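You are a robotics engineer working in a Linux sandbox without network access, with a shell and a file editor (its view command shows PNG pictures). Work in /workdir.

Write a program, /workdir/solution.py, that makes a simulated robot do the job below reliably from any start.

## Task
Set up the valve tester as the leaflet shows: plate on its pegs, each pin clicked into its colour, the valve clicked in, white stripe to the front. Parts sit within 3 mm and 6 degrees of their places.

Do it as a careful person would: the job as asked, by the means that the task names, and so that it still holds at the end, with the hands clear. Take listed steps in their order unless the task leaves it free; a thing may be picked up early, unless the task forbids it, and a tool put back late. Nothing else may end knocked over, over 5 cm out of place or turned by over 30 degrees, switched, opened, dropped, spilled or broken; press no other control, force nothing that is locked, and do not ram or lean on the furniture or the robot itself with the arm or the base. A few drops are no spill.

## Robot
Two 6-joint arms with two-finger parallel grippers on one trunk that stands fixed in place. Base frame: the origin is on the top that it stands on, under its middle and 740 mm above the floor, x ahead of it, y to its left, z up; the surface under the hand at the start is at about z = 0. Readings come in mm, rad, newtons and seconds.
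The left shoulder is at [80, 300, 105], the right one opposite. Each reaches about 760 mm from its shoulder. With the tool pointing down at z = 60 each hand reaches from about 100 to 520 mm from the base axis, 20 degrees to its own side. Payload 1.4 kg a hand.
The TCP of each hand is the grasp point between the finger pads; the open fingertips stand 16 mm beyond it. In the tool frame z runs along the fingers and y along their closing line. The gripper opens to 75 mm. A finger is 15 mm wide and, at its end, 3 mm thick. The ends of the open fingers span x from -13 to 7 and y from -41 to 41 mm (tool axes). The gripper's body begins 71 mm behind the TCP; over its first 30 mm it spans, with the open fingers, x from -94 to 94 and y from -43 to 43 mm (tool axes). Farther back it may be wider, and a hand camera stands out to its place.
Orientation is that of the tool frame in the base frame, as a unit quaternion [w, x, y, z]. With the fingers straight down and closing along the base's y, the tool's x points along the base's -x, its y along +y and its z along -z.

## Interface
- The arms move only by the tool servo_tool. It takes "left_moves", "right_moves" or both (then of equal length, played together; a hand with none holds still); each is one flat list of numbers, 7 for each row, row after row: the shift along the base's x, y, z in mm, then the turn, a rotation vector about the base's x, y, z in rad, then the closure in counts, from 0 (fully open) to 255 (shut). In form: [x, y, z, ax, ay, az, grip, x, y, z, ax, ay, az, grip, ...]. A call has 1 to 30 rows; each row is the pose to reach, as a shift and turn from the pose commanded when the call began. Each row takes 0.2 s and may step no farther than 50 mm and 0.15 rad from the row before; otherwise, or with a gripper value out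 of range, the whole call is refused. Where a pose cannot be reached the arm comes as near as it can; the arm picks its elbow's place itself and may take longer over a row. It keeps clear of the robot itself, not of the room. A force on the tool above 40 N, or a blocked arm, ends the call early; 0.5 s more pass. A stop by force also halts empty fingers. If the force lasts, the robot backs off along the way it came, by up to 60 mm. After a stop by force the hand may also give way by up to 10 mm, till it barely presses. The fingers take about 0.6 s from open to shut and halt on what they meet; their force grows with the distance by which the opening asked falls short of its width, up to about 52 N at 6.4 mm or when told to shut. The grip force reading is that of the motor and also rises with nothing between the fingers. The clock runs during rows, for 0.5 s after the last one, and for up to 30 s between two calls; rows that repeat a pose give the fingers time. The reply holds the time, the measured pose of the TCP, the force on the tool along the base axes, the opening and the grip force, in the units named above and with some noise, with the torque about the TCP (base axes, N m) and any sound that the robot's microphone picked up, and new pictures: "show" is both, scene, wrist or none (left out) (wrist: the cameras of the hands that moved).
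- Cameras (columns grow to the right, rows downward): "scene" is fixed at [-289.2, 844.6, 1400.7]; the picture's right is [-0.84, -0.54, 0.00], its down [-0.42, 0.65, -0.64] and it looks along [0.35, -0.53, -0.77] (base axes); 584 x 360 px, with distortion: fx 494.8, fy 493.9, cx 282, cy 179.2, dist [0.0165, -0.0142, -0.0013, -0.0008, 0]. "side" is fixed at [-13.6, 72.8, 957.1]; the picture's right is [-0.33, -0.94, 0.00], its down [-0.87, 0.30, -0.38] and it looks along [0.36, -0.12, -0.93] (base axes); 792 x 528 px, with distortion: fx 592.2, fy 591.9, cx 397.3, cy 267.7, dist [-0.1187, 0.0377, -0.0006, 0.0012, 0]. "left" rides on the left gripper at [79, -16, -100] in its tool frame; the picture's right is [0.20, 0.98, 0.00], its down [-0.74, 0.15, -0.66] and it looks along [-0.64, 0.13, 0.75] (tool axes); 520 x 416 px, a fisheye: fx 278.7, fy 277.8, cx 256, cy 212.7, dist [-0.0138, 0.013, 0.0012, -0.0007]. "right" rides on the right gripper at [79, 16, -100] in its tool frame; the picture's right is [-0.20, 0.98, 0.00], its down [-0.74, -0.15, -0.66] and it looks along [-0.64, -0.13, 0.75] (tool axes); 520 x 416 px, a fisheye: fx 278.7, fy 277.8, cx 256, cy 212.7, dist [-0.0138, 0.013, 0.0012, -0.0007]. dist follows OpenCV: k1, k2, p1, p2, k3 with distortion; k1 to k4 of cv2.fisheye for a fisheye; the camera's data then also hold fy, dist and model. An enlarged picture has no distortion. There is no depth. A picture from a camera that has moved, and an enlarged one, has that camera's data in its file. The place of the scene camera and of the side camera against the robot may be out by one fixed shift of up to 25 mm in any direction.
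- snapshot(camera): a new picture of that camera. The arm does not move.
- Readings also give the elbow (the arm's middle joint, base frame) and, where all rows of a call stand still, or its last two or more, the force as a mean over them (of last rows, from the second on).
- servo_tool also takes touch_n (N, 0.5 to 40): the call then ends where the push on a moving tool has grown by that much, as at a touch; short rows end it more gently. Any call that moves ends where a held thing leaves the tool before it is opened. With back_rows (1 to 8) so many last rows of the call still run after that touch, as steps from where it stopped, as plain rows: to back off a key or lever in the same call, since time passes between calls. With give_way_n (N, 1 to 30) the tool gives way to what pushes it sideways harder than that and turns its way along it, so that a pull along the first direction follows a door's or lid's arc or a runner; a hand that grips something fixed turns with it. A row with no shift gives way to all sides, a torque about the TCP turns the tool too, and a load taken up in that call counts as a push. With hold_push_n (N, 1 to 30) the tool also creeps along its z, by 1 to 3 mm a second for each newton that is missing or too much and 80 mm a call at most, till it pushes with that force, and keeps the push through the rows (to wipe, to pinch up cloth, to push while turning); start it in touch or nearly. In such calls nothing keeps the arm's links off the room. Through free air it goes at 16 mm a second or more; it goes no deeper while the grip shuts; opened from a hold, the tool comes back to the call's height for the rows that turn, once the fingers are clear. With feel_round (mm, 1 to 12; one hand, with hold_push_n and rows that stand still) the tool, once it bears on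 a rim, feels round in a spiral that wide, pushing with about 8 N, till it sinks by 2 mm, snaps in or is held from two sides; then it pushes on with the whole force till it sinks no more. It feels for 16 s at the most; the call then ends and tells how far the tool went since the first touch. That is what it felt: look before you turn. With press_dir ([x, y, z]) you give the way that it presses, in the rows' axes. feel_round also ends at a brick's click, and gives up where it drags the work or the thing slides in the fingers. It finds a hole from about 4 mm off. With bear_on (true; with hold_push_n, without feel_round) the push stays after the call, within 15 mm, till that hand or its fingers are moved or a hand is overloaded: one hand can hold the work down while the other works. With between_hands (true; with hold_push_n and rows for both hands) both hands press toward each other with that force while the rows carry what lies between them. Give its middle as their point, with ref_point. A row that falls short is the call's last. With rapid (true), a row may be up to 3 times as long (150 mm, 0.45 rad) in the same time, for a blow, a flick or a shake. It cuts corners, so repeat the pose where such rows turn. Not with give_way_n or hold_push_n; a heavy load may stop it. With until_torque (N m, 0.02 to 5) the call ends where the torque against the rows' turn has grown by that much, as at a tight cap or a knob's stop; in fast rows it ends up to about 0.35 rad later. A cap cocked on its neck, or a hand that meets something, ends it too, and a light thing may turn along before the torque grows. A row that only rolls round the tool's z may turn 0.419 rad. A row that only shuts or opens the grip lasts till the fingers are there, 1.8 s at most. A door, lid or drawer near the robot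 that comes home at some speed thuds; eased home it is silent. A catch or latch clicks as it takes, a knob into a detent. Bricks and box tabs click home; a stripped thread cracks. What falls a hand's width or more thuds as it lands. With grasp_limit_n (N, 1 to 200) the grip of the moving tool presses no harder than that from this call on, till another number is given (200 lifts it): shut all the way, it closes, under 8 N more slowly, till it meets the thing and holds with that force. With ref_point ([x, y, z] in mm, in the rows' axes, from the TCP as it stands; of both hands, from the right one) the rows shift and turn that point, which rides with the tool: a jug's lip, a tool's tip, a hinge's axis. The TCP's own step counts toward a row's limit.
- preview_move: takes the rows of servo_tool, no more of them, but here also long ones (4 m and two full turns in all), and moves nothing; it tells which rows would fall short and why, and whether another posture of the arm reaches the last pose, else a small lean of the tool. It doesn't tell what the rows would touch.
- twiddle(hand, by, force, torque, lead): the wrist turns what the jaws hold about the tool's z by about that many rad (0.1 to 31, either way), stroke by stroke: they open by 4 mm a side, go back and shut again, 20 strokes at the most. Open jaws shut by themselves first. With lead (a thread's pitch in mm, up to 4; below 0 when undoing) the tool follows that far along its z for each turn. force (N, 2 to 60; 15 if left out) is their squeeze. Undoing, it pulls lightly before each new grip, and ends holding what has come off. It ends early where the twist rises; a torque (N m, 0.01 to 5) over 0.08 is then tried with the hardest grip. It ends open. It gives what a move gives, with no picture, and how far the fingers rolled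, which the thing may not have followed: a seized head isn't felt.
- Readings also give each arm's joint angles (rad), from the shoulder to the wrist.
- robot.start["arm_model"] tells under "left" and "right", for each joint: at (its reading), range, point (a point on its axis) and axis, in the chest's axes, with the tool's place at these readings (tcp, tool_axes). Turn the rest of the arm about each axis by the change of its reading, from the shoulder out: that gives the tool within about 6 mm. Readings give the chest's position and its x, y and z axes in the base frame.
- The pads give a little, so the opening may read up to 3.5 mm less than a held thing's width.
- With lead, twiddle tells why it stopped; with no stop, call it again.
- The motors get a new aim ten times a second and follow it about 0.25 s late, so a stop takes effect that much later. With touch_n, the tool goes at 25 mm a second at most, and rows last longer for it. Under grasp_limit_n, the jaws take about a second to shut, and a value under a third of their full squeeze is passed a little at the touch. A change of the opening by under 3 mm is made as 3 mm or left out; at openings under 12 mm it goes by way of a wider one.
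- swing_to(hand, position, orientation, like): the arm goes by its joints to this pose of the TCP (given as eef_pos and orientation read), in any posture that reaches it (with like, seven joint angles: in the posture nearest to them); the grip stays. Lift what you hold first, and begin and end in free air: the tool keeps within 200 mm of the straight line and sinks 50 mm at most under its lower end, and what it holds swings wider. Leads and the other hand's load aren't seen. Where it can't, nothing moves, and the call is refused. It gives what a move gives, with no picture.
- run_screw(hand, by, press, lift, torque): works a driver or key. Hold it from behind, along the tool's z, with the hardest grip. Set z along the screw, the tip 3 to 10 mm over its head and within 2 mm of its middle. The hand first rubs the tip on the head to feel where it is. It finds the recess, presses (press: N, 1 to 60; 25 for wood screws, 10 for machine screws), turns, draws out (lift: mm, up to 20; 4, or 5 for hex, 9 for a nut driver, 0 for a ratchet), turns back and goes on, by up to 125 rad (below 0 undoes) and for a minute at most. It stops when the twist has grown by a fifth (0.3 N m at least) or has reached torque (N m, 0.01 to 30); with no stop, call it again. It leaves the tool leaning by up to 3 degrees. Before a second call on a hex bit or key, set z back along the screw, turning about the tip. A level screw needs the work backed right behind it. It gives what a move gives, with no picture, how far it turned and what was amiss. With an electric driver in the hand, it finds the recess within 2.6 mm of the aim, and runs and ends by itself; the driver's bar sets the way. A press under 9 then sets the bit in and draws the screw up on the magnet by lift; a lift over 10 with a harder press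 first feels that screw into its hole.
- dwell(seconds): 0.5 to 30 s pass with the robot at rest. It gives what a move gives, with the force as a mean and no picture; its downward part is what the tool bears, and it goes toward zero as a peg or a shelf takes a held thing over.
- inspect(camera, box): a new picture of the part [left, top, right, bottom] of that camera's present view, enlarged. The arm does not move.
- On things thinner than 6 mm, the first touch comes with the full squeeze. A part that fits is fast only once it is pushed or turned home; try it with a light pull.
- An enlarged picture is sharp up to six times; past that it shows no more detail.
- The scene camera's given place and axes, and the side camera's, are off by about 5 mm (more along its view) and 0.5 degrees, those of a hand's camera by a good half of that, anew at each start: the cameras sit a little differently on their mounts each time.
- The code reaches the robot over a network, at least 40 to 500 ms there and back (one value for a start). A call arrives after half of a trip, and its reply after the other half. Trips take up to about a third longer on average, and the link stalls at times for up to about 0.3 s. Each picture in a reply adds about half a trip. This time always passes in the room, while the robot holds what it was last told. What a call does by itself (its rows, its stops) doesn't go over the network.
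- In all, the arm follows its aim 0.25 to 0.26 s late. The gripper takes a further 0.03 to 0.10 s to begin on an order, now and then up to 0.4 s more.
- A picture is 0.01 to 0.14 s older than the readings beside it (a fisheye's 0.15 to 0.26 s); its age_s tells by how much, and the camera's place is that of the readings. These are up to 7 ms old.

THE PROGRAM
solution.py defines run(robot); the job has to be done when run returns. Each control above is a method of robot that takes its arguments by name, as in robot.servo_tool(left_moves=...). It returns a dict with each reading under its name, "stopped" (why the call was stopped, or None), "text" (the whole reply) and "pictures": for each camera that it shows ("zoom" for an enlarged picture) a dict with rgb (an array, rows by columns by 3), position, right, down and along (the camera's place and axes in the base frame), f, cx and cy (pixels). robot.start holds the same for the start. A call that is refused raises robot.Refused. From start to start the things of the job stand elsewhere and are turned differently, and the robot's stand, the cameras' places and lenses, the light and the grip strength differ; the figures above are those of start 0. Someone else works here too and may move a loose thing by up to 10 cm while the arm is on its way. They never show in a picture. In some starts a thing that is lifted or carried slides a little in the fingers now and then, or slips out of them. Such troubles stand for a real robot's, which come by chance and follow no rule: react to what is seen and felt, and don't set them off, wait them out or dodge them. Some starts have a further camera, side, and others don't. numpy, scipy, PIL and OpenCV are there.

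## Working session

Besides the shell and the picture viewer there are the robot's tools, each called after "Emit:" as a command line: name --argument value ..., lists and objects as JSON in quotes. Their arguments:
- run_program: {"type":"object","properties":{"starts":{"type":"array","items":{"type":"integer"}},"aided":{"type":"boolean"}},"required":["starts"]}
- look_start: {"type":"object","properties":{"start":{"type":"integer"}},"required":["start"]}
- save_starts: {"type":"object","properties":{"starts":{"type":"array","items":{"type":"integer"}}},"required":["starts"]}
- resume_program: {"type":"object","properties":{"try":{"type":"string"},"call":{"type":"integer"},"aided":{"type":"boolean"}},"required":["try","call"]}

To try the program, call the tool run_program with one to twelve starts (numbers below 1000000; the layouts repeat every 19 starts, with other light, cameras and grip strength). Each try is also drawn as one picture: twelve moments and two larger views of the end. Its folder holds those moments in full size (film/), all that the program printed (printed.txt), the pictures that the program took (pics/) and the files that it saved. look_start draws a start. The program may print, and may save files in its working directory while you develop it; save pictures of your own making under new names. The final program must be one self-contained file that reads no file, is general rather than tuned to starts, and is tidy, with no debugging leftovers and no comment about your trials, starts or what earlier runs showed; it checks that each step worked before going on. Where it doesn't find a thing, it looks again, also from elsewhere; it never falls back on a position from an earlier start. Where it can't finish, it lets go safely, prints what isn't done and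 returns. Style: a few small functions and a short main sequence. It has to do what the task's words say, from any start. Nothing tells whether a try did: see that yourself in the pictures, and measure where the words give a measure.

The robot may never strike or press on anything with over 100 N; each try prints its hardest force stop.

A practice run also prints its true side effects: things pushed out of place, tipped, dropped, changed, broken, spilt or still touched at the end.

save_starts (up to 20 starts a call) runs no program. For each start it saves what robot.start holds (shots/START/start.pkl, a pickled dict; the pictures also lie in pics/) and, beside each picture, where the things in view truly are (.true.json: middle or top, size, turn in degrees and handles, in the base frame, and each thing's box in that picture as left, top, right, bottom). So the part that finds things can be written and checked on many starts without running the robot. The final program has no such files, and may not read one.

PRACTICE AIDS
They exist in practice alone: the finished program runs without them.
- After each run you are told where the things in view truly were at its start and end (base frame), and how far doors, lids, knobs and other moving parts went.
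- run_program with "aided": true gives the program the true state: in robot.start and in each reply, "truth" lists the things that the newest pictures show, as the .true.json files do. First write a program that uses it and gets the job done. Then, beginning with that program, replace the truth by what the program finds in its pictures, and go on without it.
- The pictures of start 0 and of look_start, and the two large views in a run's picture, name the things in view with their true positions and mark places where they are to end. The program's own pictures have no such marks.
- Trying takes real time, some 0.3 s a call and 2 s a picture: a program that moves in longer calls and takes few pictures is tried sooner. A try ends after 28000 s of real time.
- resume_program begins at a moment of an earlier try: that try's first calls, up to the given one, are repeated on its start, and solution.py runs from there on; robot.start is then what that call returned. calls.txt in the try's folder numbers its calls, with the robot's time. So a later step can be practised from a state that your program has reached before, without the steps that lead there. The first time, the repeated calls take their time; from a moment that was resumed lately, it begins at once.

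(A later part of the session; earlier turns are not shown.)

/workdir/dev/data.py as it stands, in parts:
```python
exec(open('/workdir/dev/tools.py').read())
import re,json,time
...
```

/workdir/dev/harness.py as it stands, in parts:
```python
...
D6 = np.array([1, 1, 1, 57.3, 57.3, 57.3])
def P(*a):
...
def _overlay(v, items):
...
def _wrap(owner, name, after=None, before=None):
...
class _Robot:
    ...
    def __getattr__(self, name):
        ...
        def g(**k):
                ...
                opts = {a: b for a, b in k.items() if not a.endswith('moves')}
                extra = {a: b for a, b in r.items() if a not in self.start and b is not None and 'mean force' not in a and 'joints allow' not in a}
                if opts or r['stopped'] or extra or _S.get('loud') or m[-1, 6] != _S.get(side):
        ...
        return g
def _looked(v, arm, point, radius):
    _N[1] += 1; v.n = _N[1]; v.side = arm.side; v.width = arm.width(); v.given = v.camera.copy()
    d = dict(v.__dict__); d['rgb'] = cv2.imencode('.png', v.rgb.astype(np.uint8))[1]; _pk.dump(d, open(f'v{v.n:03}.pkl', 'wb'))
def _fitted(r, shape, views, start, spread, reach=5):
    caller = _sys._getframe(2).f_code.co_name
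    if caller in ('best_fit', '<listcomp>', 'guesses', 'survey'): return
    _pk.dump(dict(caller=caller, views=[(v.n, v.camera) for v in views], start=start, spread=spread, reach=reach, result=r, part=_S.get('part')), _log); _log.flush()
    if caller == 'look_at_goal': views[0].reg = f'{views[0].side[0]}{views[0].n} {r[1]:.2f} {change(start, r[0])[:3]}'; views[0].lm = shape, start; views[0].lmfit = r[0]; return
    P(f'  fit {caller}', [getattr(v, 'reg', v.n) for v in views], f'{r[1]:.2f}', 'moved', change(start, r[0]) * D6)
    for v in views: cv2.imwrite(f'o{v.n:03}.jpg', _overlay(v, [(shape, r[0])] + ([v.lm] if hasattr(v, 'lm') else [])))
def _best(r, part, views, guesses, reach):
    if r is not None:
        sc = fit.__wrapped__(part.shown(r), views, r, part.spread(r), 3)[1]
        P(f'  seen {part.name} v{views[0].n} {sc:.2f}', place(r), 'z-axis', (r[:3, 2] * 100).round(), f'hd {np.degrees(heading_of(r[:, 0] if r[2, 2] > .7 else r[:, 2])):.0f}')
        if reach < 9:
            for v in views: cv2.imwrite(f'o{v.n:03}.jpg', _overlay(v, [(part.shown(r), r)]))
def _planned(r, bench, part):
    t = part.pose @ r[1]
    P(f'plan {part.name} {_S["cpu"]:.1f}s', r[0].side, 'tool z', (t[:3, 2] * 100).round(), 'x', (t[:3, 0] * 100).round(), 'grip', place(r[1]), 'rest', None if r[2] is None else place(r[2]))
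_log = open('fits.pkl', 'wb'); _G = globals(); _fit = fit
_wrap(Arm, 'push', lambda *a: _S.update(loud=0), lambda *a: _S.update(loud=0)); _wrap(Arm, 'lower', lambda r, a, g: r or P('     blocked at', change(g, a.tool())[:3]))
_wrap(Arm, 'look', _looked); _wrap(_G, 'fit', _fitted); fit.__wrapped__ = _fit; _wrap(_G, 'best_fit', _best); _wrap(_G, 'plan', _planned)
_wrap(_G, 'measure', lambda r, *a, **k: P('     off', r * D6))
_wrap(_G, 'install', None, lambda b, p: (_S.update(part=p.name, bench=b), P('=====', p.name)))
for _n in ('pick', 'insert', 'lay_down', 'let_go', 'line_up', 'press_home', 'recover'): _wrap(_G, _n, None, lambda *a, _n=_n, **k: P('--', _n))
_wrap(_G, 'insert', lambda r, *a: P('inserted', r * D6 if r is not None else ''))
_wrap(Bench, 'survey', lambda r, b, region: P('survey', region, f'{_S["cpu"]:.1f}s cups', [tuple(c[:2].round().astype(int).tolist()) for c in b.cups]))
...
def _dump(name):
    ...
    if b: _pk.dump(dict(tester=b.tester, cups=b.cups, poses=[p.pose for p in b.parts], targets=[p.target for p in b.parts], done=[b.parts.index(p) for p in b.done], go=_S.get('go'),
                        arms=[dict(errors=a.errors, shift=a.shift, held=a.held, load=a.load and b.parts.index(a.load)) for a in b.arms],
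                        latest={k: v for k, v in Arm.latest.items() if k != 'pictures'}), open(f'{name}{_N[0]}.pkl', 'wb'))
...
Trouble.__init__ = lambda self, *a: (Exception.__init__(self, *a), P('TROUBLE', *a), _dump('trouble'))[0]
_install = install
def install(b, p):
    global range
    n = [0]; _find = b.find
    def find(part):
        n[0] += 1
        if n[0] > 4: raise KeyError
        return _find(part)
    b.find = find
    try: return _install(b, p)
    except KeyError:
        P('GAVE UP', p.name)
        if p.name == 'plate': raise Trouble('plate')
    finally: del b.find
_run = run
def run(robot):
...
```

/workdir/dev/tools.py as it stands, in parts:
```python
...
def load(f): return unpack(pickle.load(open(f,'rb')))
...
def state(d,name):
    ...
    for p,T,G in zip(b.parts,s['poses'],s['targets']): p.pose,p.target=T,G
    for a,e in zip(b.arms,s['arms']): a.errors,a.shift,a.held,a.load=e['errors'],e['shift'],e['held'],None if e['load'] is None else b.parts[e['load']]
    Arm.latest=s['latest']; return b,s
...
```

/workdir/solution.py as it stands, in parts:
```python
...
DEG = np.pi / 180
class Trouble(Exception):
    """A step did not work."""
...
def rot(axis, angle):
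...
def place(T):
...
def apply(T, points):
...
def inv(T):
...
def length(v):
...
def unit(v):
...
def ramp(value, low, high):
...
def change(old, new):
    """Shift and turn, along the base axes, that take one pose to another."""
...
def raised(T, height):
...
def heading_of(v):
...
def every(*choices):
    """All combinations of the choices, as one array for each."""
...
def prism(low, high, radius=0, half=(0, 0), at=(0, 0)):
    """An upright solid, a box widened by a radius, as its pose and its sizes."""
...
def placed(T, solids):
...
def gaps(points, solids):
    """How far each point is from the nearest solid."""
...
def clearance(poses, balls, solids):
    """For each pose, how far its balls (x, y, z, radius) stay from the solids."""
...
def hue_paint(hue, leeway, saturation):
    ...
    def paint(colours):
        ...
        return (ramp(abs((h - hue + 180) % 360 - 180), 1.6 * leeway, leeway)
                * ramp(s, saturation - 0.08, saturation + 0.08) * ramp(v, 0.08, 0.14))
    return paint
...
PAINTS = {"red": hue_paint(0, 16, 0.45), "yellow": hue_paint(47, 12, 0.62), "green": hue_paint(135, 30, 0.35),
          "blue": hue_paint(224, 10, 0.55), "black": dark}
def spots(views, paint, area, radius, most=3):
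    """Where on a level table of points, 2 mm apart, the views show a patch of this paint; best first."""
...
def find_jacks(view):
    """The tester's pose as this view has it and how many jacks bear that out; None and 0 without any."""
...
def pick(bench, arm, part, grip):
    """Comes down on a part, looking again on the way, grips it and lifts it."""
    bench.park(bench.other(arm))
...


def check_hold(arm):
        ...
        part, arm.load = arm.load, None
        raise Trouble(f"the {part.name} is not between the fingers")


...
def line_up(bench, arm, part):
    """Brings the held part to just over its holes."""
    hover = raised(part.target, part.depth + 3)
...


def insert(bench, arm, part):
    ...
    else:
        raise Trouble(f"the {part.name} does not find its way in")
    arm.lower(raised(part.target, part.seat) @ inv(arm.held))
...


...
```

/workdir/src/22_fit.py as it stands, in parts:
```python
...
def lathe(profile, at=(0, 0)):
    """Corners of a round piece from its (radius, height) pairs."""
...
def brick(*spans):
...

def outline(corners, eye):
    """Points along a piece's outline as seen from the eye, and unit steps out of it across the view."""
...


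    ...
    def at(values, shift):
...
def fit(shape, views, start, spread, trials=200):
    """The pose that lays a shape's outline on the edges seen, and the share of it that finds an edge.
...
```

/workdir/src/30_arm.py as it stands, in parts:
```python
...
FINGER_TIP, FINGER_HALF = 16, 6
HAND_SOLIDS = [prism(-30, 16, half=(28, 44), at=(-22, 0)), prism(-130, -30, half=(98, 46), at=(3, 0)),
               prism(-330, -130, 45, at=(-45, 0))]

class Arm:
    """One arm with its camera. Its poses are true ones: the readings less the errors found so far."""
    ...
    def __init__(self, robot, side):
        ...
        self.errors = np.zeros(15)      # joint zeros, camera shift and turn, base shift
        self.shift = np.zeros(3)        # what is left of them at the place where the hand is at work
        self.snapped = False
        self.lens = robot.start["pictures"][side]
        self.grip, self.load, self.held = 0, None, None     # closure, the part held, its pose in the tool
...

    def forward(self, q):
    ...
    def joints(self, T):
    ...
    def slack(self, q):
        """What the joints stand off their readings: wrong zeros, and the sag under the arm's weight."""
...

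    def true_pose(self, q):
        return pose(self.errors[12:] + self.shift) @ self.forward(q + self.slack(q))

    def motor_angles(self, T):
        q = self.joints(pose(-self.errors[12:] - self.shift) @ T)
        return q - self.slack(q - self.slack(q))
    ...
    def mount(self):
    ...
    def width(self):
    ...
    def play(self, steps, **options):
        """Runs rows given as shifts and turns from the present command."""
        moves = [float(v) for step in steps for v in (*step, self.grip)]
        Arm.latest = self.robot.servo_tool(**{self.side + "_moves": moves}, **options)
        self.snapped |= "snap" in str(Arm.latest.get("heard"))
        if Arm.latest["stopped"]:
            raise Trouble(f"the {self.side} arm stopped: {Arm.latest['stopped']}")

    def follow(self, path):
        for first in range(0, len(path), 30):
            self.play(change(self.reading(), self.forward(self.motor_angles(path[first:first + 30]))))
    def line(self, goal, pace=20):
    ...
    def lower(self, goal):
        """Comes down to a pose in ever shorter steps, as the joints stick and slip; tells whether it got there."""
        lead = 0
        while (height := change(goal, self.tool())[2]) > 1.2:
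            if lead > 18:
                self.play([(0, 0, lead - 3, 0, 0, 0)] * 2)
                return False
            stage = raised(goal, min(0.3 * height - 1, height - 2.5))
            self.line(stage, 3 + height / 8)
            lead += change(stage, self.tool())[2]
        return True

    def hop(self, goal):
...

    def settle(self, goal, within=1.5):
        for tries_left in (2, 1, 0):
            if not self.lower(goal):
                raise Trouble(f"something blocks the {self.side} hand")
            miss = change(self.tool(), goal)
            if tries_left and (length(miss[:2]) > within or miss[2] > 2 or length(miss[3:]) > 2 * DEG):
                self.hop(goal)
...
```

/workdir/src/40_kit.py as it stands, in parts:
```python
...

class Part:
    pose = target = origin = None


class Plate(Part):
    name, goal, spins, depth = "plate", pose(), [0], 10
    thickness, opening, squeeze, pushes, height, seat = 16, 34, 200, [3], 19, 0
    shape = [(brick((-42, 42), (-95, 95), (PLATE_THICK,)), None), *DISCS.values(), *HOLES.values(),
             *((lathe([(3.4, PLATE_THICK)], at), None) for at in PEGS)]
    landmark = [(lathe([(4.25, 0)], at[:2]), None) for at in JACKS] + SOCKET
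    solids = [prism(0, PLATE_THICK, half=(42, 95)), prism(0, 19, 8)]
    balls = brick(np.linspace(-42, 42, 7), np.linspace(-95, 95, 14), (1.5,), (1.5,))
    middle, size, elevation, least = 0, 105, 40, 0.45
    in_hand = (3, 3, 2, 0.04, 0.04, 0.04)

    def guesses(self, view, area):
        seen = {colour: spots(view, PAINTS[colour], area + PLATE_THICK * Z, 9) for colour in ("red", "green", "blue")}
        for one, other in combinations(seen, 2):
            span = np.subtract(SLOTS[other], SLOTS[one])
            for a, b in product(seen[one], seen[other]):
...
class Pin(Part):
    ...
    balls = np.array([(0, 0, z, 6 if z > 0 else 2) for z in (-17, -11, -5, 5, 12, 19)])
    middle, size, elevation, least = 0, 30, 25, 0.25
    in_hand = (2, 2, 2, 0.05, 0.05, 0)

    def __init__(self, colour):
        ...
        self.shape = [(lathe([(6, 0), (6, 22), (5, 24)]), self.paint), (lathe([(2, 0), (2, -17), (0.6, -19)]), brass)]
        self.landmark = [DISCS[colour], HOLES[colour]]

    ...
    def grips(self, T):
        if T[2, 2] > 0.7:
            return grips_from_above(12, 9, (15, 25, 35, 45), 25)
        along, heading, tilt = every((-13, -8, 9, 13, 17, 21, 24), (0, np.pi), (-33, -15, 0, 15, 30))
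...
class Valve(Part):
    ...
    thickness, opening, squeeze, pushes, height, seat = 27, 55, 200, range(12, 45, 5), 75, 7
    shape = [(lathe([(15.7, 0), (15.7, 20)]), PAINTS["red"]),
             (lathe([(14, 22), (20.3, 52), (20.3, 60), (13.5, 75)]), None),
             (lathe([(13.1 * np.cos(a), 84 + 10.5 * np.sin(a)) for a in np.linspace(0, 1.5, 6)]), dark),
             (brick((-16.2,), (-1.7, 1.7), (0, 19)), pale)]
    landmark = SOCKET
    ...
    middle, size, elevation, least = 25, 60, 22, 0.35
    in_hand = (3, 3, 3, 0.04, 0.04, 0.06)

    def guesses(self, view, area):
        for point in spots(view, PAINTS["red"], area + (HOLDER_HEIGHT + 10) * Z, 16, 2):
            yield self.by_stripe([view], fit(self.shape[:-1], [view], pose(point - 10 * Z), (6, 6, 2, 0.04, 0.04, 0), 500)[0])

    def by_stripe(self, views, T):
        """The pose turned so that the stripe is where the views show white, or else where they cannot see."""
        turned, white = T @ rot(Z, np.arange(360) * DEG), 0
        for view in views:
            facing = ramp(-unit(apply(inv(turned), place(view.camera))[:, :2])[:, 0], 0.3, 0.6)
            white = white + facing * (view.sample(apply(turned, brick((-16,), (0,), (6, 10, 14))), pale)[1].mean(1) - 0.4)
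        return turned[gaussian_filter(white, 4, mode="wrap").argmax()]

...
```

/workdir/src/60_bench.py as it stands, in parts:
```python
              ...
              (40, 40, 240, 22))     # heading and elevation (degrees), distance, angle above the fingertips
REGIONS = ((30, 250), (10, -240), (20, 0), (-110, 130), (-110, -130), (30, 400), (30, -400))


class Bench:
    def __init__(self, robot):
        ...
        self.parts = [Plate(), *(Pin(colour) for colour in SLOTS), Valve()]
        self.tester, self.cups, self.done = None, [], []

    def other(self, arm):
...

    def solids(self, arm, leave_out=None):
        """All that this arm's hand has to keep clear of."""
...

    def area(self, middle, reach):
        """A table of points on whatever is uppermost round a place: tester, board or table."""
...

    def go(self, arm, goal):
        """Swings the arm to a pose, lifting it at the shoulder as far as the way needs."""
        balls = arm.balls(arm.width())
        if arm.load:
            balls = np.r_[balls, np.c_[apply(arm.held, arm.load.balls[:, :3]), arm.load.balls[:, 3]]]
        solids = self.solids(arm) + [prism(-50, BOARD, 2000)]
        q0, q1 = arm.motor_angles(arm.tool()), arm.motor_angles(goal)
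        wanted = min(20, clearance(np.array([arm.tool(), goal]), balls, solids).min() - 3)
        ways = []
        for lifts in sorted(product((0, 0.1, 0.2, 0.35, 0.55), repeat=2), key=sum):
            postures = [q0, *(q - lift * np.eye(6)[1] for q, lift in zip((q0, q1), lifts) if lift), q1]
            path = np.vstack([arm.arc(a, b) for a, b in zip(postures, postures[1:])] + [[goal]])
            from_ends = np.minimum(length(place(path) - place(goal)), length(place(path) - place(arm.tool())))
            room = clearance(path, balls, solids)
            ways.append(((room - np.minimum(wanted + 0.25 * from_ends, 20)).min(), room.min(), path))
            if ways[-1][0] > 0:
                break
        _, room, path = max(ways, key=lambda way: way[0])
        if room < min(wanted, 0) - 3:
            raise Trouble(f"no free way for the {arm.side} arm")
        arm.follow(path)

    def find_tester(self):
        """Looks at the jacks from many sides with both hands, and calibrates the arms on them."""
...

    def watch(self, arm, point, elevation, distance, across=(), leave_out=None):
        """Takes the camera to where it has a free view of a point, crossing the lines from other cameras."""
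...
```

View /workdir/tmp/a.png

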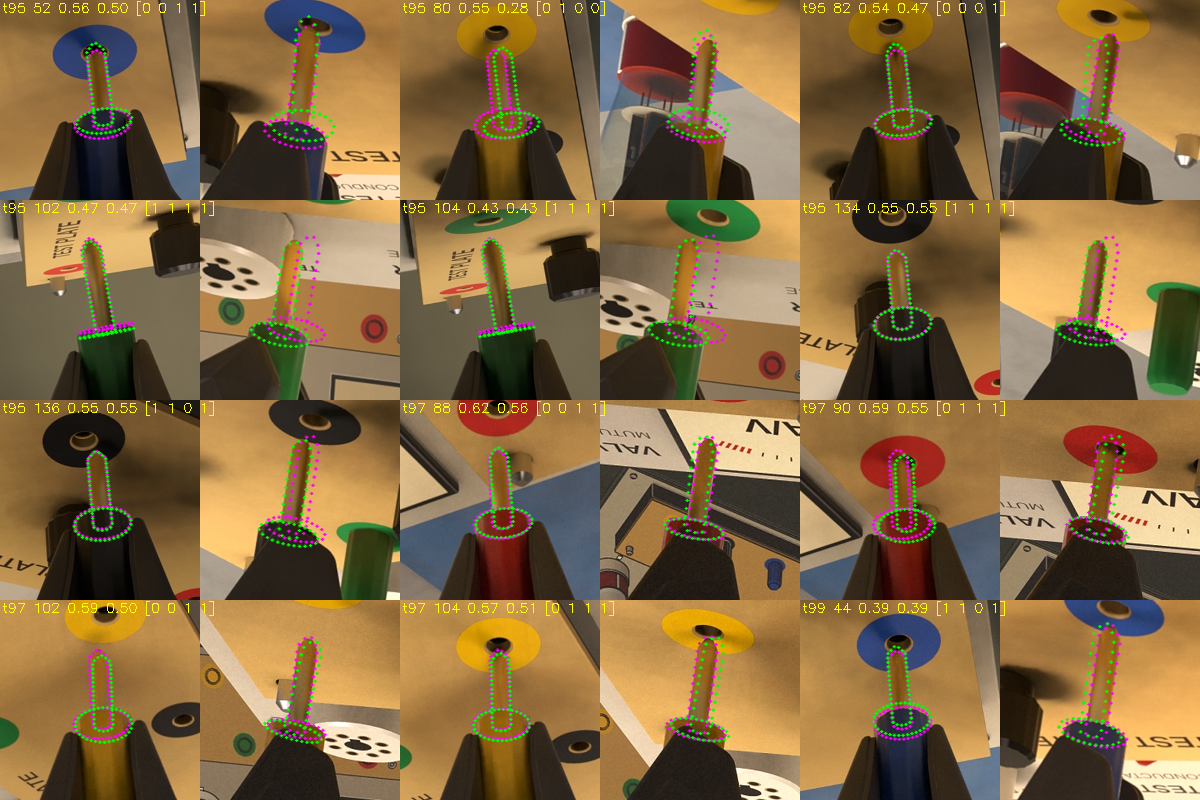

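```bash
cd /workdir && python3 - <<'E'
def sub(p,*pairs):
    s=open(p).read()
    for a,b in pairs:
        assert a in s,(p,a)
        s=s.replace(a,b)
    open(p,'w').write(s)
sub('src/20_view.py',('ramp(v, 0.08, 0.14))','ramp(v, 0.05, 0.1))'))
sub('src/22_fit.py',('''def outline(''','''def best(fits):
    """Of several (pose, score) pairs, the one with the highest score."""
    return max(fits, key=lambda one: one[1], default=(None, 0))


def outline('''))
sub('src/30_arm.py',
('''HAND_SOLIDS = [prism(-30, 16, half=(28, 44), at=(-22, 0)), prism(-130, -30, half=(98, 46), at=(3, 0)),
               prism(-330, -130, 45, at=(-45, 0))]''',
'''HAND_SPACE = [prism(-30, 36, 20, (28, 44), (-22, 0)), prism(-150, -15, 22, (98, 46), (3, 0)),
              prism(-330, -130, 75, at=(-45, 0))]      # what the other hand has to stay out of'''),
('''        self.shift = np.zeros(3)        # what is left of them at the place where the hand is at work
        self.snapped = False
''','''        self.fix = None                 # undoes what is left of them at the place where the hand is at work
        self.snapped = self.fell_short = False
'''),
('''    def true_pose(self, q):
        return pose(self.errors[12:] + self.shift) @ self.forward(q + self.slack(q))

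    def motor_angles(self, T):
        q = self.joints(pose(-self.errors[12:] - self.shift) @ T)''',
'''    def offset(self):
        return (pose() if self.fix is None else self.fix) @ pose(self.errors[12:])

    def true_pose(self, q):
        return self.offset() @ self.forward(q + self.slack(q))

    def motor_angles(self, T):
        q = self.joints(inv(self.offset()) @ T)'''),
('''        Arm.latest = self.robot.servo_tool(**{self.side + "_moves": moves}, **options)
        self.snapped |= "snap" in str(Arm.latest.get("heard"))
''','''        try:
            Arm.latest = self.robot.servo_tool(**{self.side + "_moves": moves}, **options)
        except self.robot.Refused as refusal:
            raise Trouble(f"a move of the {self.side} arm was refused: {refusal}") from None
        self.snapped |= "snap" in str(Arm.latest.get("heard"))
        self.fell_short = "out of reach" in Arm.latest["text"]
'''),
('''as the joints stick and slip; tells whether it got there."""
        lead = 0
        while (height := change(goal, self.tool())[2]) > 1.2:
            if lead > 18:
                self.play([(0, 0, lead - 3, 0, 0, 0)] * 2)
                return False
''','''as the joints stick and slip; returns how high it ends."""
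        lead = 0
        while (height := change(goal, self.tool())[2]) > 1.2:
            if lead > 18:
                if self.fell_short:
                    raise Trouble(f"the {self.side} hand cannot reach down")
                self.play(np.outer((0.5, 1, 1), (0, 0, lead - 3, 0, 0, 0)))
                break
'''),
('''            lead += change(stage, self.tool())[2]
        return True
''','''            lead += change(stage, self.tool())[2]
        return height
'''),
('''    def settle(self, goal, within=1.5):
        for tries_left in (2, 1, 0):
            if not self.lower(goal):
''','''    def settle(self, goal):
        for tries_left in (2, 1, 0):
            if self.lower(goal) > 3.5:
'''),('length(miss[:2]) > within','length(miss[:2]) > 1.5'))
sub('src/40_kit.py',
('''class Part:
    pose = target = origin = None
''','''class Part:
    """What is known of a part: where it is and how clearly it was seen there, where it was taken, where it goes."""
    pose = origin = target = None
    score, cameras = 0, 2

    def tester_in(self, view, tester):
        """The tester's pose by the landmark at this part's place, which tells only the shift across the view."""
        seen, score = fit(self.landmark, [view], tester, (4, 4, 4, 0, 0, 0), 600)
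        shift, sight = place(seen) - place(tester), unit(place(self.target) - place(view.camera))
        return pose(shift - sight * (shift @ sight)) @ tester if score > 0.5 else None
'''),
('''200, [3], 19, 0
    shape = [''','''200, [6], 19, 0
    shape = exposed = ['''),
('''             *((lathe([(3.4''','''                       *((lathe([(3.4'''),
('''    landmark = [(lathe([(4.25, 0)], at[:2]), None) for at in JACKS] + SOCKET
''',''),
('''105, 40, 0.45
    in_hand = (3, 3, 2, 0.04, 0.04, 0.04)
''','''105, 40, 0.45
    cameras, in_hand = 1, (4, 4, 4, 0.03, 0.05, 0.05)

    def tester_in(self, view, tester):
        seen, count = find_jacks(view)
        return seen if count >= 16 else None
'''),
('''25, 0.25
    in_hand = (2, 2, 2, 0.05, 0.05, 0)''','''25, 0.45
    in_hand = (3.5, 1.2, 3.5, 0.02, 0.1, 0.02)'''),
('''        self.landmark = [DISCS''','''        self.exposed = [(lathe([(6, 0), (6, 9)]), self.paint), self.shape[1]]
        self.landmark = [DISCS'''),
('grips_from_above(12, 9, (15','grips_from_above(16, 8, (15'),
('''    shape = [(lathe([(15.7, 0), (15.7, 20)]), PAINTS["red"]),
             (lathe([(14, 22), (20.3, 52), (20.3, 60), (13.5, 75)]), None),
             (lathe([(13.1 * np.cos(a), 84 + 10.5 * np.sin(a)) for a in np.linspace(0, 1.5, 6)]), dark),
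             (brick(''','''    shape = exposed = [(lathe([(15.7, 0), (15.7, 20)]), PAINTS["red"]),
                       (lathe([(14, 22), (20.3, 52), (20.3, 60), (13.5, 75)]), None),
                       (lathe([(13.1 * np.cos(a), 84 + 10.5 * np.sin(a)) for a in np.linspace(0, 1.5, 6)]), dark),
                       (brick('''),
('in_hand = (3, 3, 3, 0.04, 0.04, 0.06)','in_hand = (3, 1.5, 3, 0.02, 0.06, 0.05)'),
('self.by_stripe([view], fit','self.by_stripe(view, fit'),
('''    def by_stripe(self, views, T):
        """The pose turned so that the stripe is where the views show white, or else where they cannot see."""
        turned, white = T @ rot(Z, np.arange(360) * DEG), 0
        for view in views:
            facing = ramp(-unit(apply(inv(turned), place(view.camera))[:, :2])[:, 0], 0.3, 0.6)
            white = white + facing * (view.sample(apply(turned, brick((-16,), (0,), (6, 10, 14))), pale)[1].mean(1) - 0.4)
        return turned[gaussian_filter(white, 4, mode="wrap").argmax()]''',
'''    def by_stripe(self, view, T):
        """The pose turned so that the stripe is where the view shows it, or else where the view does not reach."""
        turned = T @ rot(Z, np.arange(360) * DEG)
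        facing = ramp(-unit(apply(inv(turned), place(view.camera))[:, :2])[:, 0], 0.3, 0.6)
        stripe = view.sample(apply(turned, brick((-16,), (0,), (6, 10, 14))), pale)[1].mean(1)
        return turned[gaussian_filter(facing * (stripe - 0.4), 4, mode="wrap").argmax()]'''),
)
s=open('src/60_bench.py').read()
a=s.index('    def watch(')
s=s[:a]+'''    def watch(self, arm, point, elevation, distance, across=(), leave_out=None, booked=()):
        """Takes the camera to where it has a free view of a point, crossing the lines from other cameras."""
        heading, tilt, far, above = every(HEADINGS, (-12, -6, 0, 8), (0.9, 1, 1.15, 1.35), (16, 24, 32))
        poses = arm.watching(point, heading, (elevation + tilt) * DEG, distance * far, above * DEG)
        solids = [*self.solids(leave_out=arm.load), *booked, *placed(self.other(arm).tool(), HAND_SPACE), TABLE]
        liking = -abs(tilt) / 25 - 2 * abs(far - 1) - abs(above - 24) / 60 + self.whim(len(poses))
        for eye in across:
            liking += 2.5 * np.minimum(abs(np.sin(heading - heading_of(point - eye))), 0.9)
        liking += ramp(arm.margin(poses), 0, 0.3) - length(place(poses) - place(arm.tool())) / 500
        liking += 2 * in_sight(place(poses @ arm.mount()), point + 6 * Z, self.solids(leave_out))
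        for index in np.argsort(-liking):
            if arm.margin(poses[index]) > 0.06 and clearance(poses[index], arm.balls(75), solids) > 20:
                self.go(arm, poses[index])
                return arm.set_opening(75) if arm.grip else None
        raise Trouble(f"the {arm.side} camera has nowhere to look from")

    def two_views(self, point, radius, elevation, distance, leave_out=None):
        arm, views = self.nearest_arms(point)[0], []
        self.park(self.other(arm))
        for _ in range(2):
            self.watch(arm, point, elevation, distance, [place(v.camera) for v in views], leave_out)
            views.append(arm.look(point, radius))
        return views

    def park(self, arm):
        if length(place(arm.tool()) - place(arm.park)) > 30:
            self.go(arm, arm.park)

    def spot(self, part, views, area, hints=()):
        """The part's likeliest pose in an area, as one view shows it and the other bears it out, and its score."""
        taken, found = [solid for one in self.done for solid in placed(one.pose, one.solids)], []
        for view, other in permutations(views):
            fits = [fit(part.shown(T), [view], T, part.spread(T), 100) for T in (*hints, *part.guesses(view, area))]
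            fits = [(T, score) for T, score in fits if gaps(apply(T, (0, 0, part.height / 2)), taken) > 2]
            for T, score in sorted(fits, key=lambda one: -one[1])[:3]:
                found.append((T, 0.7 * score + 0.3 * fit(part.shown(T), [other], T, part.spread(T), 100)[1]))
        return best(found)

    def note(self, views, area, parts):
        """Notes the cups that the views show in an area, and those of the parts that are not clearer elsewhere."""
        for part in parts:
            T, score = self.spot(part, views, area)
            same = part.pose is not None and T is not None and length(place(T) - place(part.pose)) < 10
            if score > max(part.least - 0.08, part.score - (0.2 if same else 0.05)):
                part.pose, part.score = T, score
                if isinstance(part, Pin) and T[2, 2] > 0.7:
                    self.note_cup(place(T))
        for view in views:
            for point in spots(view, white, area + CUP_HEIGHT * Z, 7, 10):
                cup, score = fit(CUP, [view], pose(point), UPRIGHT)
                if score > 0.62:
                    self.note_cup(place(cup))

    def note_cup(self, point):
        if point[2] < PANEL:
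            self.cups = [cup for cup in self.cups if length(cup - point) > 14] + [point]

    def survey(self, region):
        middle = self.area(apply(self.tester, (*region, 0)), 2)[1, 1]
        views, area = self.two_views(middle, 180, 58, 310), self.area(middle, 150)
        if abs(region[1]) > 125:
            area = np.where(area[..., 2:] < PANEL - 1, area, np.nan)
        self.note(views, area, [part for part in self.parts if part not in self.done])

    def study(self, part):
        """Looks closely where a part was last seen, and at what stands round it; tells whether it is there."""
        middle = apply(part.pose, (0, 0, part.middle))
        views = self.two_views(middle, part.size + 30, part.elevation + 27, 160 + 2 * part.size, part)
        area = self.area(middle, part.size + 25)
        T, score = self.spot(part, views, area, [part.pose])
        if score < part.least:
            part.pose, part.score = None, 0
            return False
        for view in views:      # each view is a few mm out; make them agree on the part
            seen, share = fit(part.shown(T), [view], T, np.multiply(part.spread(T), (1, 1, 1, 0, 0, 0)))
            view.camera = pose((place(T) - place(seen)) * (share > 0.35)) @ view.camera
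        part.pose, part.score = T, score
        self.note(views, area, [one for one in self.parts if one is not part and one not in self.done])
        return True

    def find(self, part):
        """Finds a part, searching outwards from where it was last seen."""
        last = apply(inv(self.tester), place(part.pose))[:2] if part.pose is not None else (30, 0)
        if part.pose is not None and self.study(part):
            return
        for region in 2 * sorted(REGIONS, key=lambda region: length(np.subtract(region, last))):
            self.survey(region)
            if part.pose is not None and self.study(part):
                return
        raise Trouble(f"the {part.name} is not to be seen")


def in_sight(eyes, points, solids):
    """Whether the lines from the eyes to the points are free."""
    lines = points[..., None, :] + (eyes - points)[..., None, :] * np.linspace(0.03, 0.9, 36)[:, None]**1.3
    return gaps(lines, solids).min(-1) > 1.5
'''
open('src/60_bench.py','w').write(s)
a=s.index('    def solids('); b=s.index('    def area(')
a2=s.index('    def go('); b2=s.index('    def find_tester(')
sub('src/60_bench.py',(s[a:b],'''    def whim(self, shape):
        """Chance that enters the choices after a setback, so that a new try is not the same try."""
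        return self.chance.normal(size=shape) * 0.2 * min(self.setbacks, 3)

    def solids(self, leave_out=None):
        """All that stands about, but for the arms."""
        solids = [prism(0, 150, 50, at=arm.base[:2]) for arm in self.arms] + [prism(0, 900, 60)]
        if self.tester is not None:
            solids += placed(self.tester, TESTER_SOLIDS + [LEAFLET_SOLID])
        solids += [prism(0, BOARD + CUP_HEIGHT, 8, at=cup[:2]) for cup in self.cups]
        for part in self.parts:
            if part.pose is not None and part not in (leave_out, *(arm.load for arm in self.arms)):
                solids += placed(part.pose, part.solids)
        return solids

'''),(s[a2:b2],'''    def go(self, arm, goal):
        """Swings the arm to a pose, lifting it at the shoulder or going by its parking place as the way needs."""
        balls = arm.balls(arm.width())
        if arm.load:
            balls = np.r_[balls, np.c_[apply(arm.held, arm.load.balls[:, :3]), arm.load.balls[:, 3]]]
        solids = [*self.solids(), *placed(self.other(arm).tool(), HAND_SPACE), TABLE]
        ends = np.array([arm.tool(), goal])
        (q0, q1), wanted, ways = arm.motor_angles(ends), min(20, clearance(ends, balls, solids).min() - 3), []
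        for detour, lifts in product(([], [arm.motor_angles(arm.park)]), sorted(product(LIFTS, LIFTS), key=sum)):
            up0, up1 = ([q - lift * np.eye(6)[1]] if lift else [] for q, lift in zip((q0, q1), lifts))
            postures = [q0, *up0, *detour, *up1, q1]
            path = np.vstack([arm.arc(a, b) for a, b in zip(postures, postures[1:])] + [[goal]])
            from_ends = length(place(path)[:, None] - place(ends)).min(1)
            room = clearance(path, balls, solids)
            ways.append(((room - np.minimum(wanted + 0.25 * from_ends, 20)).min() - 5 * len(detour), room.min(), path))
            if ways[-1][0] > -5 * len(detour):
                break
        _, room, path = max(ways, key=lambda way: way[0])
        if room < min(wanted, 0) - 3:
            raise Trouble(f"no free way for the {arm.side} arm")
        arm.follow(path)

'''),
("self.tester, self.cups, self.done = None, [], []","self.tester, self.cups, self.done = None, [], []\n        self.setbacks, self.chance = 0, np.random.default_rng(0)"),
("(30, 400), (30, -400))\n","(30, 400), (30, -400))\nLIFTS, TABLE = (0, 0.1, 0.2, 0.35, 0.55), prism(-50, BOARD, 2000)\n"),
("self.solids(leave_out=arm.load)","self.solids()"))
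E
cat > src/70_plan.py <<'E'

# ---------------------------------------------------------------- choosing grips

LIFT = 30


def comfort(arm, poses, opening, solids):
    """How well the hand can come down to each pose, from 0 to 3; minus infinity where it cannot."""
    flat, balls = poses.reshape(-1, 4, 4), arm.balls(opening)
    margin = np.minimum(arm.margin(flat), arm.margin(raised(flat, LIFT)))
    room = np.where(margin > 0.07, 6.0, 0)
    lowest = (apply(flat[room > 0], balls[:, :3])[..., 2] - balls[:, 3]).min(-1)
    room[room > 0] *= lowest > np.minimum(place(flat[room > 0])[:, 2] - FINGER_TIP, BOARD) - 1
    for height in (0, 8, 18, LIFT):
        room[room > 1] = np.minimum(room[room > 1], clearance(raised(flat[room > 1], height), balls, solids))
    return np.where(room > 1, room / 3 + ramp(margin, 0, 0.35), -np.inf).reshape(poses.shape[:-2])


def picking(bench, arm, part):
    """The grips of a part, and how well each can be reached with the part in the camera's view."""
    (grips, liking), solids = part.grips(part.pose), bench.solids(part)
    liking = liking + comfort(arm, part.pose @ grips, part.opening, solids) + bench.whim(len(grips))
    possible = np.isfinite(liking)
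    eyes = place(raised(part.pose @ grips[possible], 15) @ arm.mount())
    liking[possible] += 2 * in_sight(eyes[:, None], apply(part.pose, np.outer((2, 12, 22), Z)) + 3 * Z, solids).mean(1)
    return grips, liking


def homing(bench, arm, part, grips):
    """The part's possible goal poses, and for each grip how well each can be reached and watched."""
    goals, solids = bench.tester @ part.goal @ rot(Z, part.spins), bench.solids(part)
    tools = goals @ grips[:, None]
    ease = comfort(arm, tools, part.opening, solids) + bench.whim(len(goals))
    possible = np.isfinite(ease)
    eyes = place(raised(tools[possible], part.depth) @ arm.mount())
    ease[possible] += np.where(in_sight(eyes, place(goals[0]) + 3 * Z, solids), 0, -np.inf)
    return goals, ease


def resting_places(bench, arm, part, next_grips):
    """Free places on the board, first those where the part can best be taken by one of the next grips."""
    x, y, heading = every(np.arange(-80, 150, 25), np.sign(arm.base[1]) * np.arange(160, 350, 25), HEADINGS)
    rests, solids = part.resting(apply(bench.tester, np.c_[x, y, 0 * x]) * (1, 1, 0), heading), bench.solids(part)
    on_board = abs(apply(inv(bench.tester) @ rests, part.balls[:, :3])[..., :2] - (32, 0)) < (128, 358)
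    rests = rests[on_board.all((1, 2)) & (clearance(rests, part.balls, solids) > 14)]
    liking = bench.whim(len(rests)) - length(place(rests) - place(part.pose)) / 200
    if len(next_grips):
        liking += comfort(arm, rests[:, None] @ next_grips, part.opening + 14, solids).max(1).clip(-5)
    return rests[np.argsort(-liking)[:300]]


def plan(bench, part):
    """The arm, its grip, and a place to lay the part down first if no grip serves for the goal as well."""
    choices = []
    for arm in bench.nearest_arms(place(part.pose)):
        grips, picks = picking(bench, arm, part)
        homes = homing(bench, arm, part, grips)[1].max(1)
        hides_the_jacks = isinstance(part, Plate) and part.pose[2, 3] > PANEL
        if np.isfinite(picks + homes).any() and not hides_the_jacks:
            return arm, grips[np.argmax(picks + homes)], None
        if np.isfinite(picks).any():
            choices.append((arm, grips[np.isfinite(picks)], picks[np.isfinite(picks)], grips[np.isfinite(homes)]))
    for arm, grips, picks, next_grips in choices:
        for rest in resting_places(bench, arm, part, next_grips):
            both = 2 * picks + comfort(arm, rest @ grips, part.opening, bench.solids(part))
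            if np.isfinite(both).any():
                return arm, grips[both.argmax()], rest
    raise Trouble(f"no grip reaches the {part.name}")

E
cat > src/80_skills.py <<'E'

# ---------------------------------------------------------------- handling

def pick(bench, arm, part, grip):
    """Comes down on a part, looking again on the way, grips it and lifts it."""
    bench.park(bench.other(arm))
    bench.go(arm, raised(part.pose @ grip, LIFT + 8))
    arm.set_opening(part.opening, grasp_limit_n=part.squeeze)
    for height in (LIFT - 4, 12):
        arm.settle(raised(part.pose @ grip, height))
        view = arm.look(apply(part.pose, (0, 0, part.middle)), part.size + 5)
        seen, score = fit(part.shown(part.pose), [view], part.pose, np.multiply(part.spread(part.pose), 0.6), 400)
        if score < 0.3:
            raise Trouble(f"the {part.name} is not where it was")
        part.pose = seen
    arm.settle(part.pose @ grip)
    arm.set_opening(0)
    arm.load, arm.held, part.origin = part, inv(arm.tool()) @ part.pose, part.pose
    check_hold(arm)
    arm.line(raised(arm.tool(), LIFT + 8), 6)
    check_hold(arm)


def check_hold(arm):
    if arm.width() < 1.5:
        part, arm.load = arm.load, None
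        raise Trouble(f"the {part.name} is not between the fingers")


def let_go(arm):
    part, arm.load = arm.load, None
    part.pose = arm.tool() @ arm.held
    arm.set_opening(arm.width() + part.opening - part.thickness + 2)
    arm.line(raised(arm.tool(), LIFT + 8), 6)


def lay_down(bench, arm, rest):
    tool = rest @ inv(arm.held)
    bench.go(arm, raised(tool, LIFT))
    check_hold(arm)
    arm.lower(raised(tool, -2))
    let_go(arm)


def look_at_goal(bench, arm, part):
    """A view of the part's place and what is over it; the landmarks there put the arm's pose right."""
    view = arm.look(place(part.target) + (part.height + part.depth) / 2 * Z, part.size + 12)
    seen = part.tester_in(view, bench.tester)
    if seen is not None:
        fix = bench.tester @ inv(seen)
        arm.fix, view.camera = fix if arm.fix is None else fix @ arm.fix, fix @ view.camera
    if arm.fix is None:
        raise Trouble(f"the {arm.side} camera does not make out the place of the {part.name}")
    return view


def measure(bench, arm, part):
    """Sees where the held part is, which may have slid in the fingers; returns its shift and turn from its goal."""
    check_hold(arm)
    views = [look_at_goal(bench, one, part) for one in (bench.other(arm), arm)[:part.cameras]]
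    shape = [(apply(arm.held, corners), paint) for corners, paint in part.exposed]
    seen, score = best(fit(shape, views, arm.tool(), np.multiply(part.in_hand, scale), 600) for scale in (0.4, 1))
    part.pose = seen @ arm.held
    arm.held = inv(arm.tool()) @ part.pose
    return change(part.target, part.pose)


def line_up(bench, arm, part):
    """Brings the held part to just over its holes."""
    hover = raised(part.target, part.depth + 3)
    for _ in range(6):
        arm.lower(hover @ inv(arm.held))
        off = measure(bench, arm, part)
        aside = length(off[:2]) + part.size * abs(off[5]) * (len(part.spins) == 1)
        if aside < 1.2 and length(off[3:5]) < 2 * DEG or off[2] < part.depth - 4:
            return
        arm.hop(pose(0.3 * off[:3] * (1, 1, 0)) @ hover @ inv(arm.held))


def bring_over(bench, arm, part):
    """Sets the other hand's camera to watch the part's place, and carries the part there."""
    goals, ease = homing(bench, arm, part, inv(arm.held)[None])
    if ease.max() == -np.inf:
        raise Trouble(f"the {part.name} cannot reach its place in this grip")
    part.target, watcher = goals[ease.argmax()], bench.other(arm)
    low, high = raised(part.target @ inv(arm.held), np.array([0, part.depth + 24]))
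    bench.watch(watcher, place(part.target), part.elevation, 220 + part.size, [place(low @ arm.mount())], part,
                placed(low, HAND_SPACE) + placed(high, HAND_SPACE))
    look_at_goal(bench, watcher, part)
    bench.go(arm, high)
    arm.lower(raised(low, part.depth + 12))
    measure(bench, arm, part)


def insert(bench, arm, part):
    """Guides the held part into its holes and pushes it home; it is let go only when it is seen to be there."""
    bring_over(bench, arm, part)
    arm.snapped = False
    for _ in range(4):
        line_up(bench, arm, part)
        if arm.lower(raised(part.target, part.depth - 7) @ inv(arm.held)) < 3:
            arm.lower(raised(part.target, part.seat) @ inv(arm.held))
            arm.push(part.pushes)
            if arm.snapped or measure(bench, arm, part)[2] < 1.5:
                return let_go(arm)
        arm.line(raised(part.target, part.depth + 15) @ inv(arm.held), 4)
    raise Trouble(f"the {part.name} does not find its way in")


def check_place(bench, arm, part):
    """Looks whether the part stands in its place now that it is let go."""
    views = [look_at_goal(bench, one, part) for one in (bench.other(arm), arm)[:part.cameras]]
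    spread = 1.5, 1.5, 2, 0.02, 0.02, 0.03
    part.pose, score = best(fit(part.shown(T), views, T, spread) for T in raised(part.target, np.array([0, 5])))
    off = change(part.target, part.pose)
    if score < 0.3 or length(off[:3]) > 2.8 or length(off[3:]) > 5.5 * DEG:
        raise Trouble(f"the {part.name} does not sit in its place")
    return off

E
cat > src/90_main.py <<'E'

def back_off(bench, put_back):
    """Takes a held part back over where it came from, or puts it down there, and draws the other hand away."""
    for arm in bench.arms:
        arm.fix = None
        if arm.load and arm.width() < 1.5:
            arm.load = None
        if arm.load or arm.tool()[2, 3] < 140:
            arm.line(raised(arm.tool(), LIFT), 6)
    for arm in sorted(bench.arms, key=lambda arm: arm.load is not None):
        if arm.load and put_back:
            lay_down(bench, arm, arm.load.origin)
        bench.go(arm, raised(arm.load.origin, LIFT + 8) @ inv(arm.held) if arm.load else arm.park)


def install(bench, part):
    """Gets a part into its place, beginning anew where a step does not work."""
    bench.setbacks = troubled = 0
    for _ in range(12):
        try:
            if troubled:
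                troubled = back_off(bench, put_back=bench.setbacks % 3 == 0)
            if not any(arm.load for arm in bench.arms):
                bench.find(part)
                arm, grip, rest = plan(bench, part)
                pick(bench, arm, part, grip)
                if rest is not None:
                    lay_down(bench, arm, rest)
                    continue
            insert(bench, arm, part)
            off = check_place(bench, arm, part)
            for arm in bench.arms:
                arm.fix = None
            return off
        except Trouble as trouble:
            print(f"Setback: {trouble}.")
            bench.setbacks, troubled = bench.setbacks + 1, True
    raise Trouble(f"the {part.name} will not go into its place")


def run(robot):
    bench = Bench(robot)
    try:
        bench.find_tester()
        for region in REGIONS[:2]:
            bench.survey(region)
        for part in bench.parts:
            install(bench, part)
            bench.done.append(part)
    except Trouble as trouble:
        print(f"Stopped: {trouble}. Not in place:", ", ".join(p.name for p in bench.parts if p not in bench.done))
    back_off(bench, put_back=True)
E
python3 - <<'E'
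s=open('/workdir/dev/harness.py').read()
a=s.index('def _looked'); b=s.index('def _planned')
s=s[:a]+'''def _looked(v, arm, point, radius):
    _N[1] += 1; v.n = _N[1]; v.side = arm.side; v.width = arm.width(); v.given = v.camera.copy()
    d = dict(v.__dict__); d['rgb'] = cv2.imencode('.png', v.rgb.astype(np.uint8))[1]; _pk.dump(d, open(f'v{v.n:03}.pkl', 'wb'))
def _caller(n):
    f = _sys._getframe(n)
    while f.f_code.co_name.startswith('<') or f.f_code.co_name == 'best': f = f.f_back
    return f.f_code.co_name
def _fitted(r, shape, views, start, spread, trials=0):
    caller = _caller(3)
    if caller in ('spot', 'guesses', 'note', 'study'): return
    _pk.dump(dict(caller=caller, views=[(v.n, v.camera) for v in views], start=start, spread=spread, result=r, part=_S.get('part'), held=[a.held for a in _S['bench'].arms if a.load]), _log); _log.flush()
    if caller == 'tester_in': views[0].reg = f'{views[0].side[0]}{views[0].n} {r[1]:.2f} {change(start, r[0])[:3]}'; views[0].lm = shape, r[0]; return
    key = views[0].n
    if _S.get('key') == key and r[1] <= _S['score']: return
    P(f'  fit {caller}', [getattr(v, 'reg', v.n) for v in views] if _S.get('key') != key else 'better', f'{r[1]:.2f}', 'moved', change(start, r[0]) * D6)
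    _S.update(key=key, score=r[1])
    for v in views: cv2.imwrite(f'o{v.n:03}.jpg', _overlay(v, [(shape, r[0])] + ([(v.lm[0], _S['bench'].tester)] if hasattr(v, 'lm') else [])))
def _spotted(r, b, part, views, area, hints=()):
    T, sc = r
    if sc > 0.33 and (hints or _caller(4) == 'survey' or part.pose is None or length(place(T) - place(part.pose)) > 8):
        P(f'  {"STUDY" if hints else "seen"} {part.name} v{views[0].n} {sc:.2f}', place(T), 'z-axis', (T[:3, 2] * 100).round(), f'hd {np.degrees(heading_of(T[:, 0] if T[2, 2] > .7 else T[:, 2])):.0f}')
    if hints and T is not None:
        for v in views: cv2.imwrite(f'o{v.n:03}.jpg', _overlay(v, [(part.shown(T), T)] + [(CUP[1:], pose(c)) for c in b.cups]))
'''+s[b:]
s=s.replace("_wrap(_G, 'best_fit', _best)","_wrap(Bench, 'spot', _spotted)")
s=s.replace("lambda r, a, g: r or P(","lambda r, a, g: r < 1.3 or P(")
s=s.replace("_wrap(_G, 'insert', lambda r, *a: P('inserted', r * D6 if r is not None else ''))","_wrap(_G, 'check_place', lambda r, *a: P('inserted', r * D6 if r is not None else ''))\n_wrap(Plate, 'tester_in', lambda r, p, v, t: r is None or P('  jacks', v.n, change(t, r) * D6))")
s=s.replace("'press_home', 'recover'","'back_off'").replace("shift=a.shift","fix=a.fix")
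s=s.replace("extra = {a: b for a, b in r.items() if a not in self.start and b is not None and","extra = {a[-30:]: b for a, b in r.items() if a not in self.start and b is not None and 'stops so' not in a and")
a=s.index('_install = install'); b=s.index('_run = run')
s=s[:a]+'''_install = install
def install(b, p):
    _bo = _G['back_off']
    def bo(b, put_back):
        if b.setbacks > 4: raise KeyError
        return _bo(b, put_back)
    _G['back_off'] = bo
    try: return _install(b, p)
    except KeyError:
        P('GAVE UP', p.name); _bo(b, True)
        if p.name == 'plate': raise Trouble('plate')
        if p.pose is None: p.pose = pose((0, 0, 2000))
    finally: _G['back_off'] = _bo
'''+s[b:]
open('/workdir/dev/harness.py','w').write(s)
s=open('/workdir/dev/tools.py').read()
s=s.replace("a.errors,a.shift,a.held,a.load=e['errors'],e['shift'],","a.errors,a.fix,a.held,a.load=e['errors'],e.get('fix'),")
open('/workdir/dev/tools.py','w').write(s)
E
./mk.sh dev/harness.py; python3 -m pyflakes solution.py 2>/dev/null | head; python3 -c "
import pickle;s=pickle.load(open('/workdir/runs/015_start104/trouble221.pkl','rb')) if 0 else pickle.load(open('/workdir/runs/015_start98/trouble427.pkl','rb'));print(s['latest']['text'][:600])"
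```

```text
1257 solution.py
time: 619.0
left_eef_pos: [292.0, 154.2, 199.3]
left_orientation: [0.341, 0.551, 0.718, -0.255]
left_ft_force: [-0.6, 0.6, 0.1]
left_torque: [0.02, 0.02, 0.02]
left_gripper_width: 74.6
left_gripper_force: 0.1
left_joint angles: [0.237, -0.365, 0.0, 1.97, 1.002, 0.834, -0.86]
left_elbow: [-11.9, 317.1, 351.9]
right_eef_pos: [295.2, 72.5, 158.8]
right_orientation: [0.227, -0.138, 0.963, 0.048]
right_ft_force: [0.7, 3.1, 0.4]
right_torque: [-0.08, -0.04, -0.04]
right_gripper_width: 10.9
right_gripper_force: 59.0
right_joint angles: [1.056, 0.463, 0.0, 1.131, 1.18, 1.868, 0.714]
right_elbow: [128.
```

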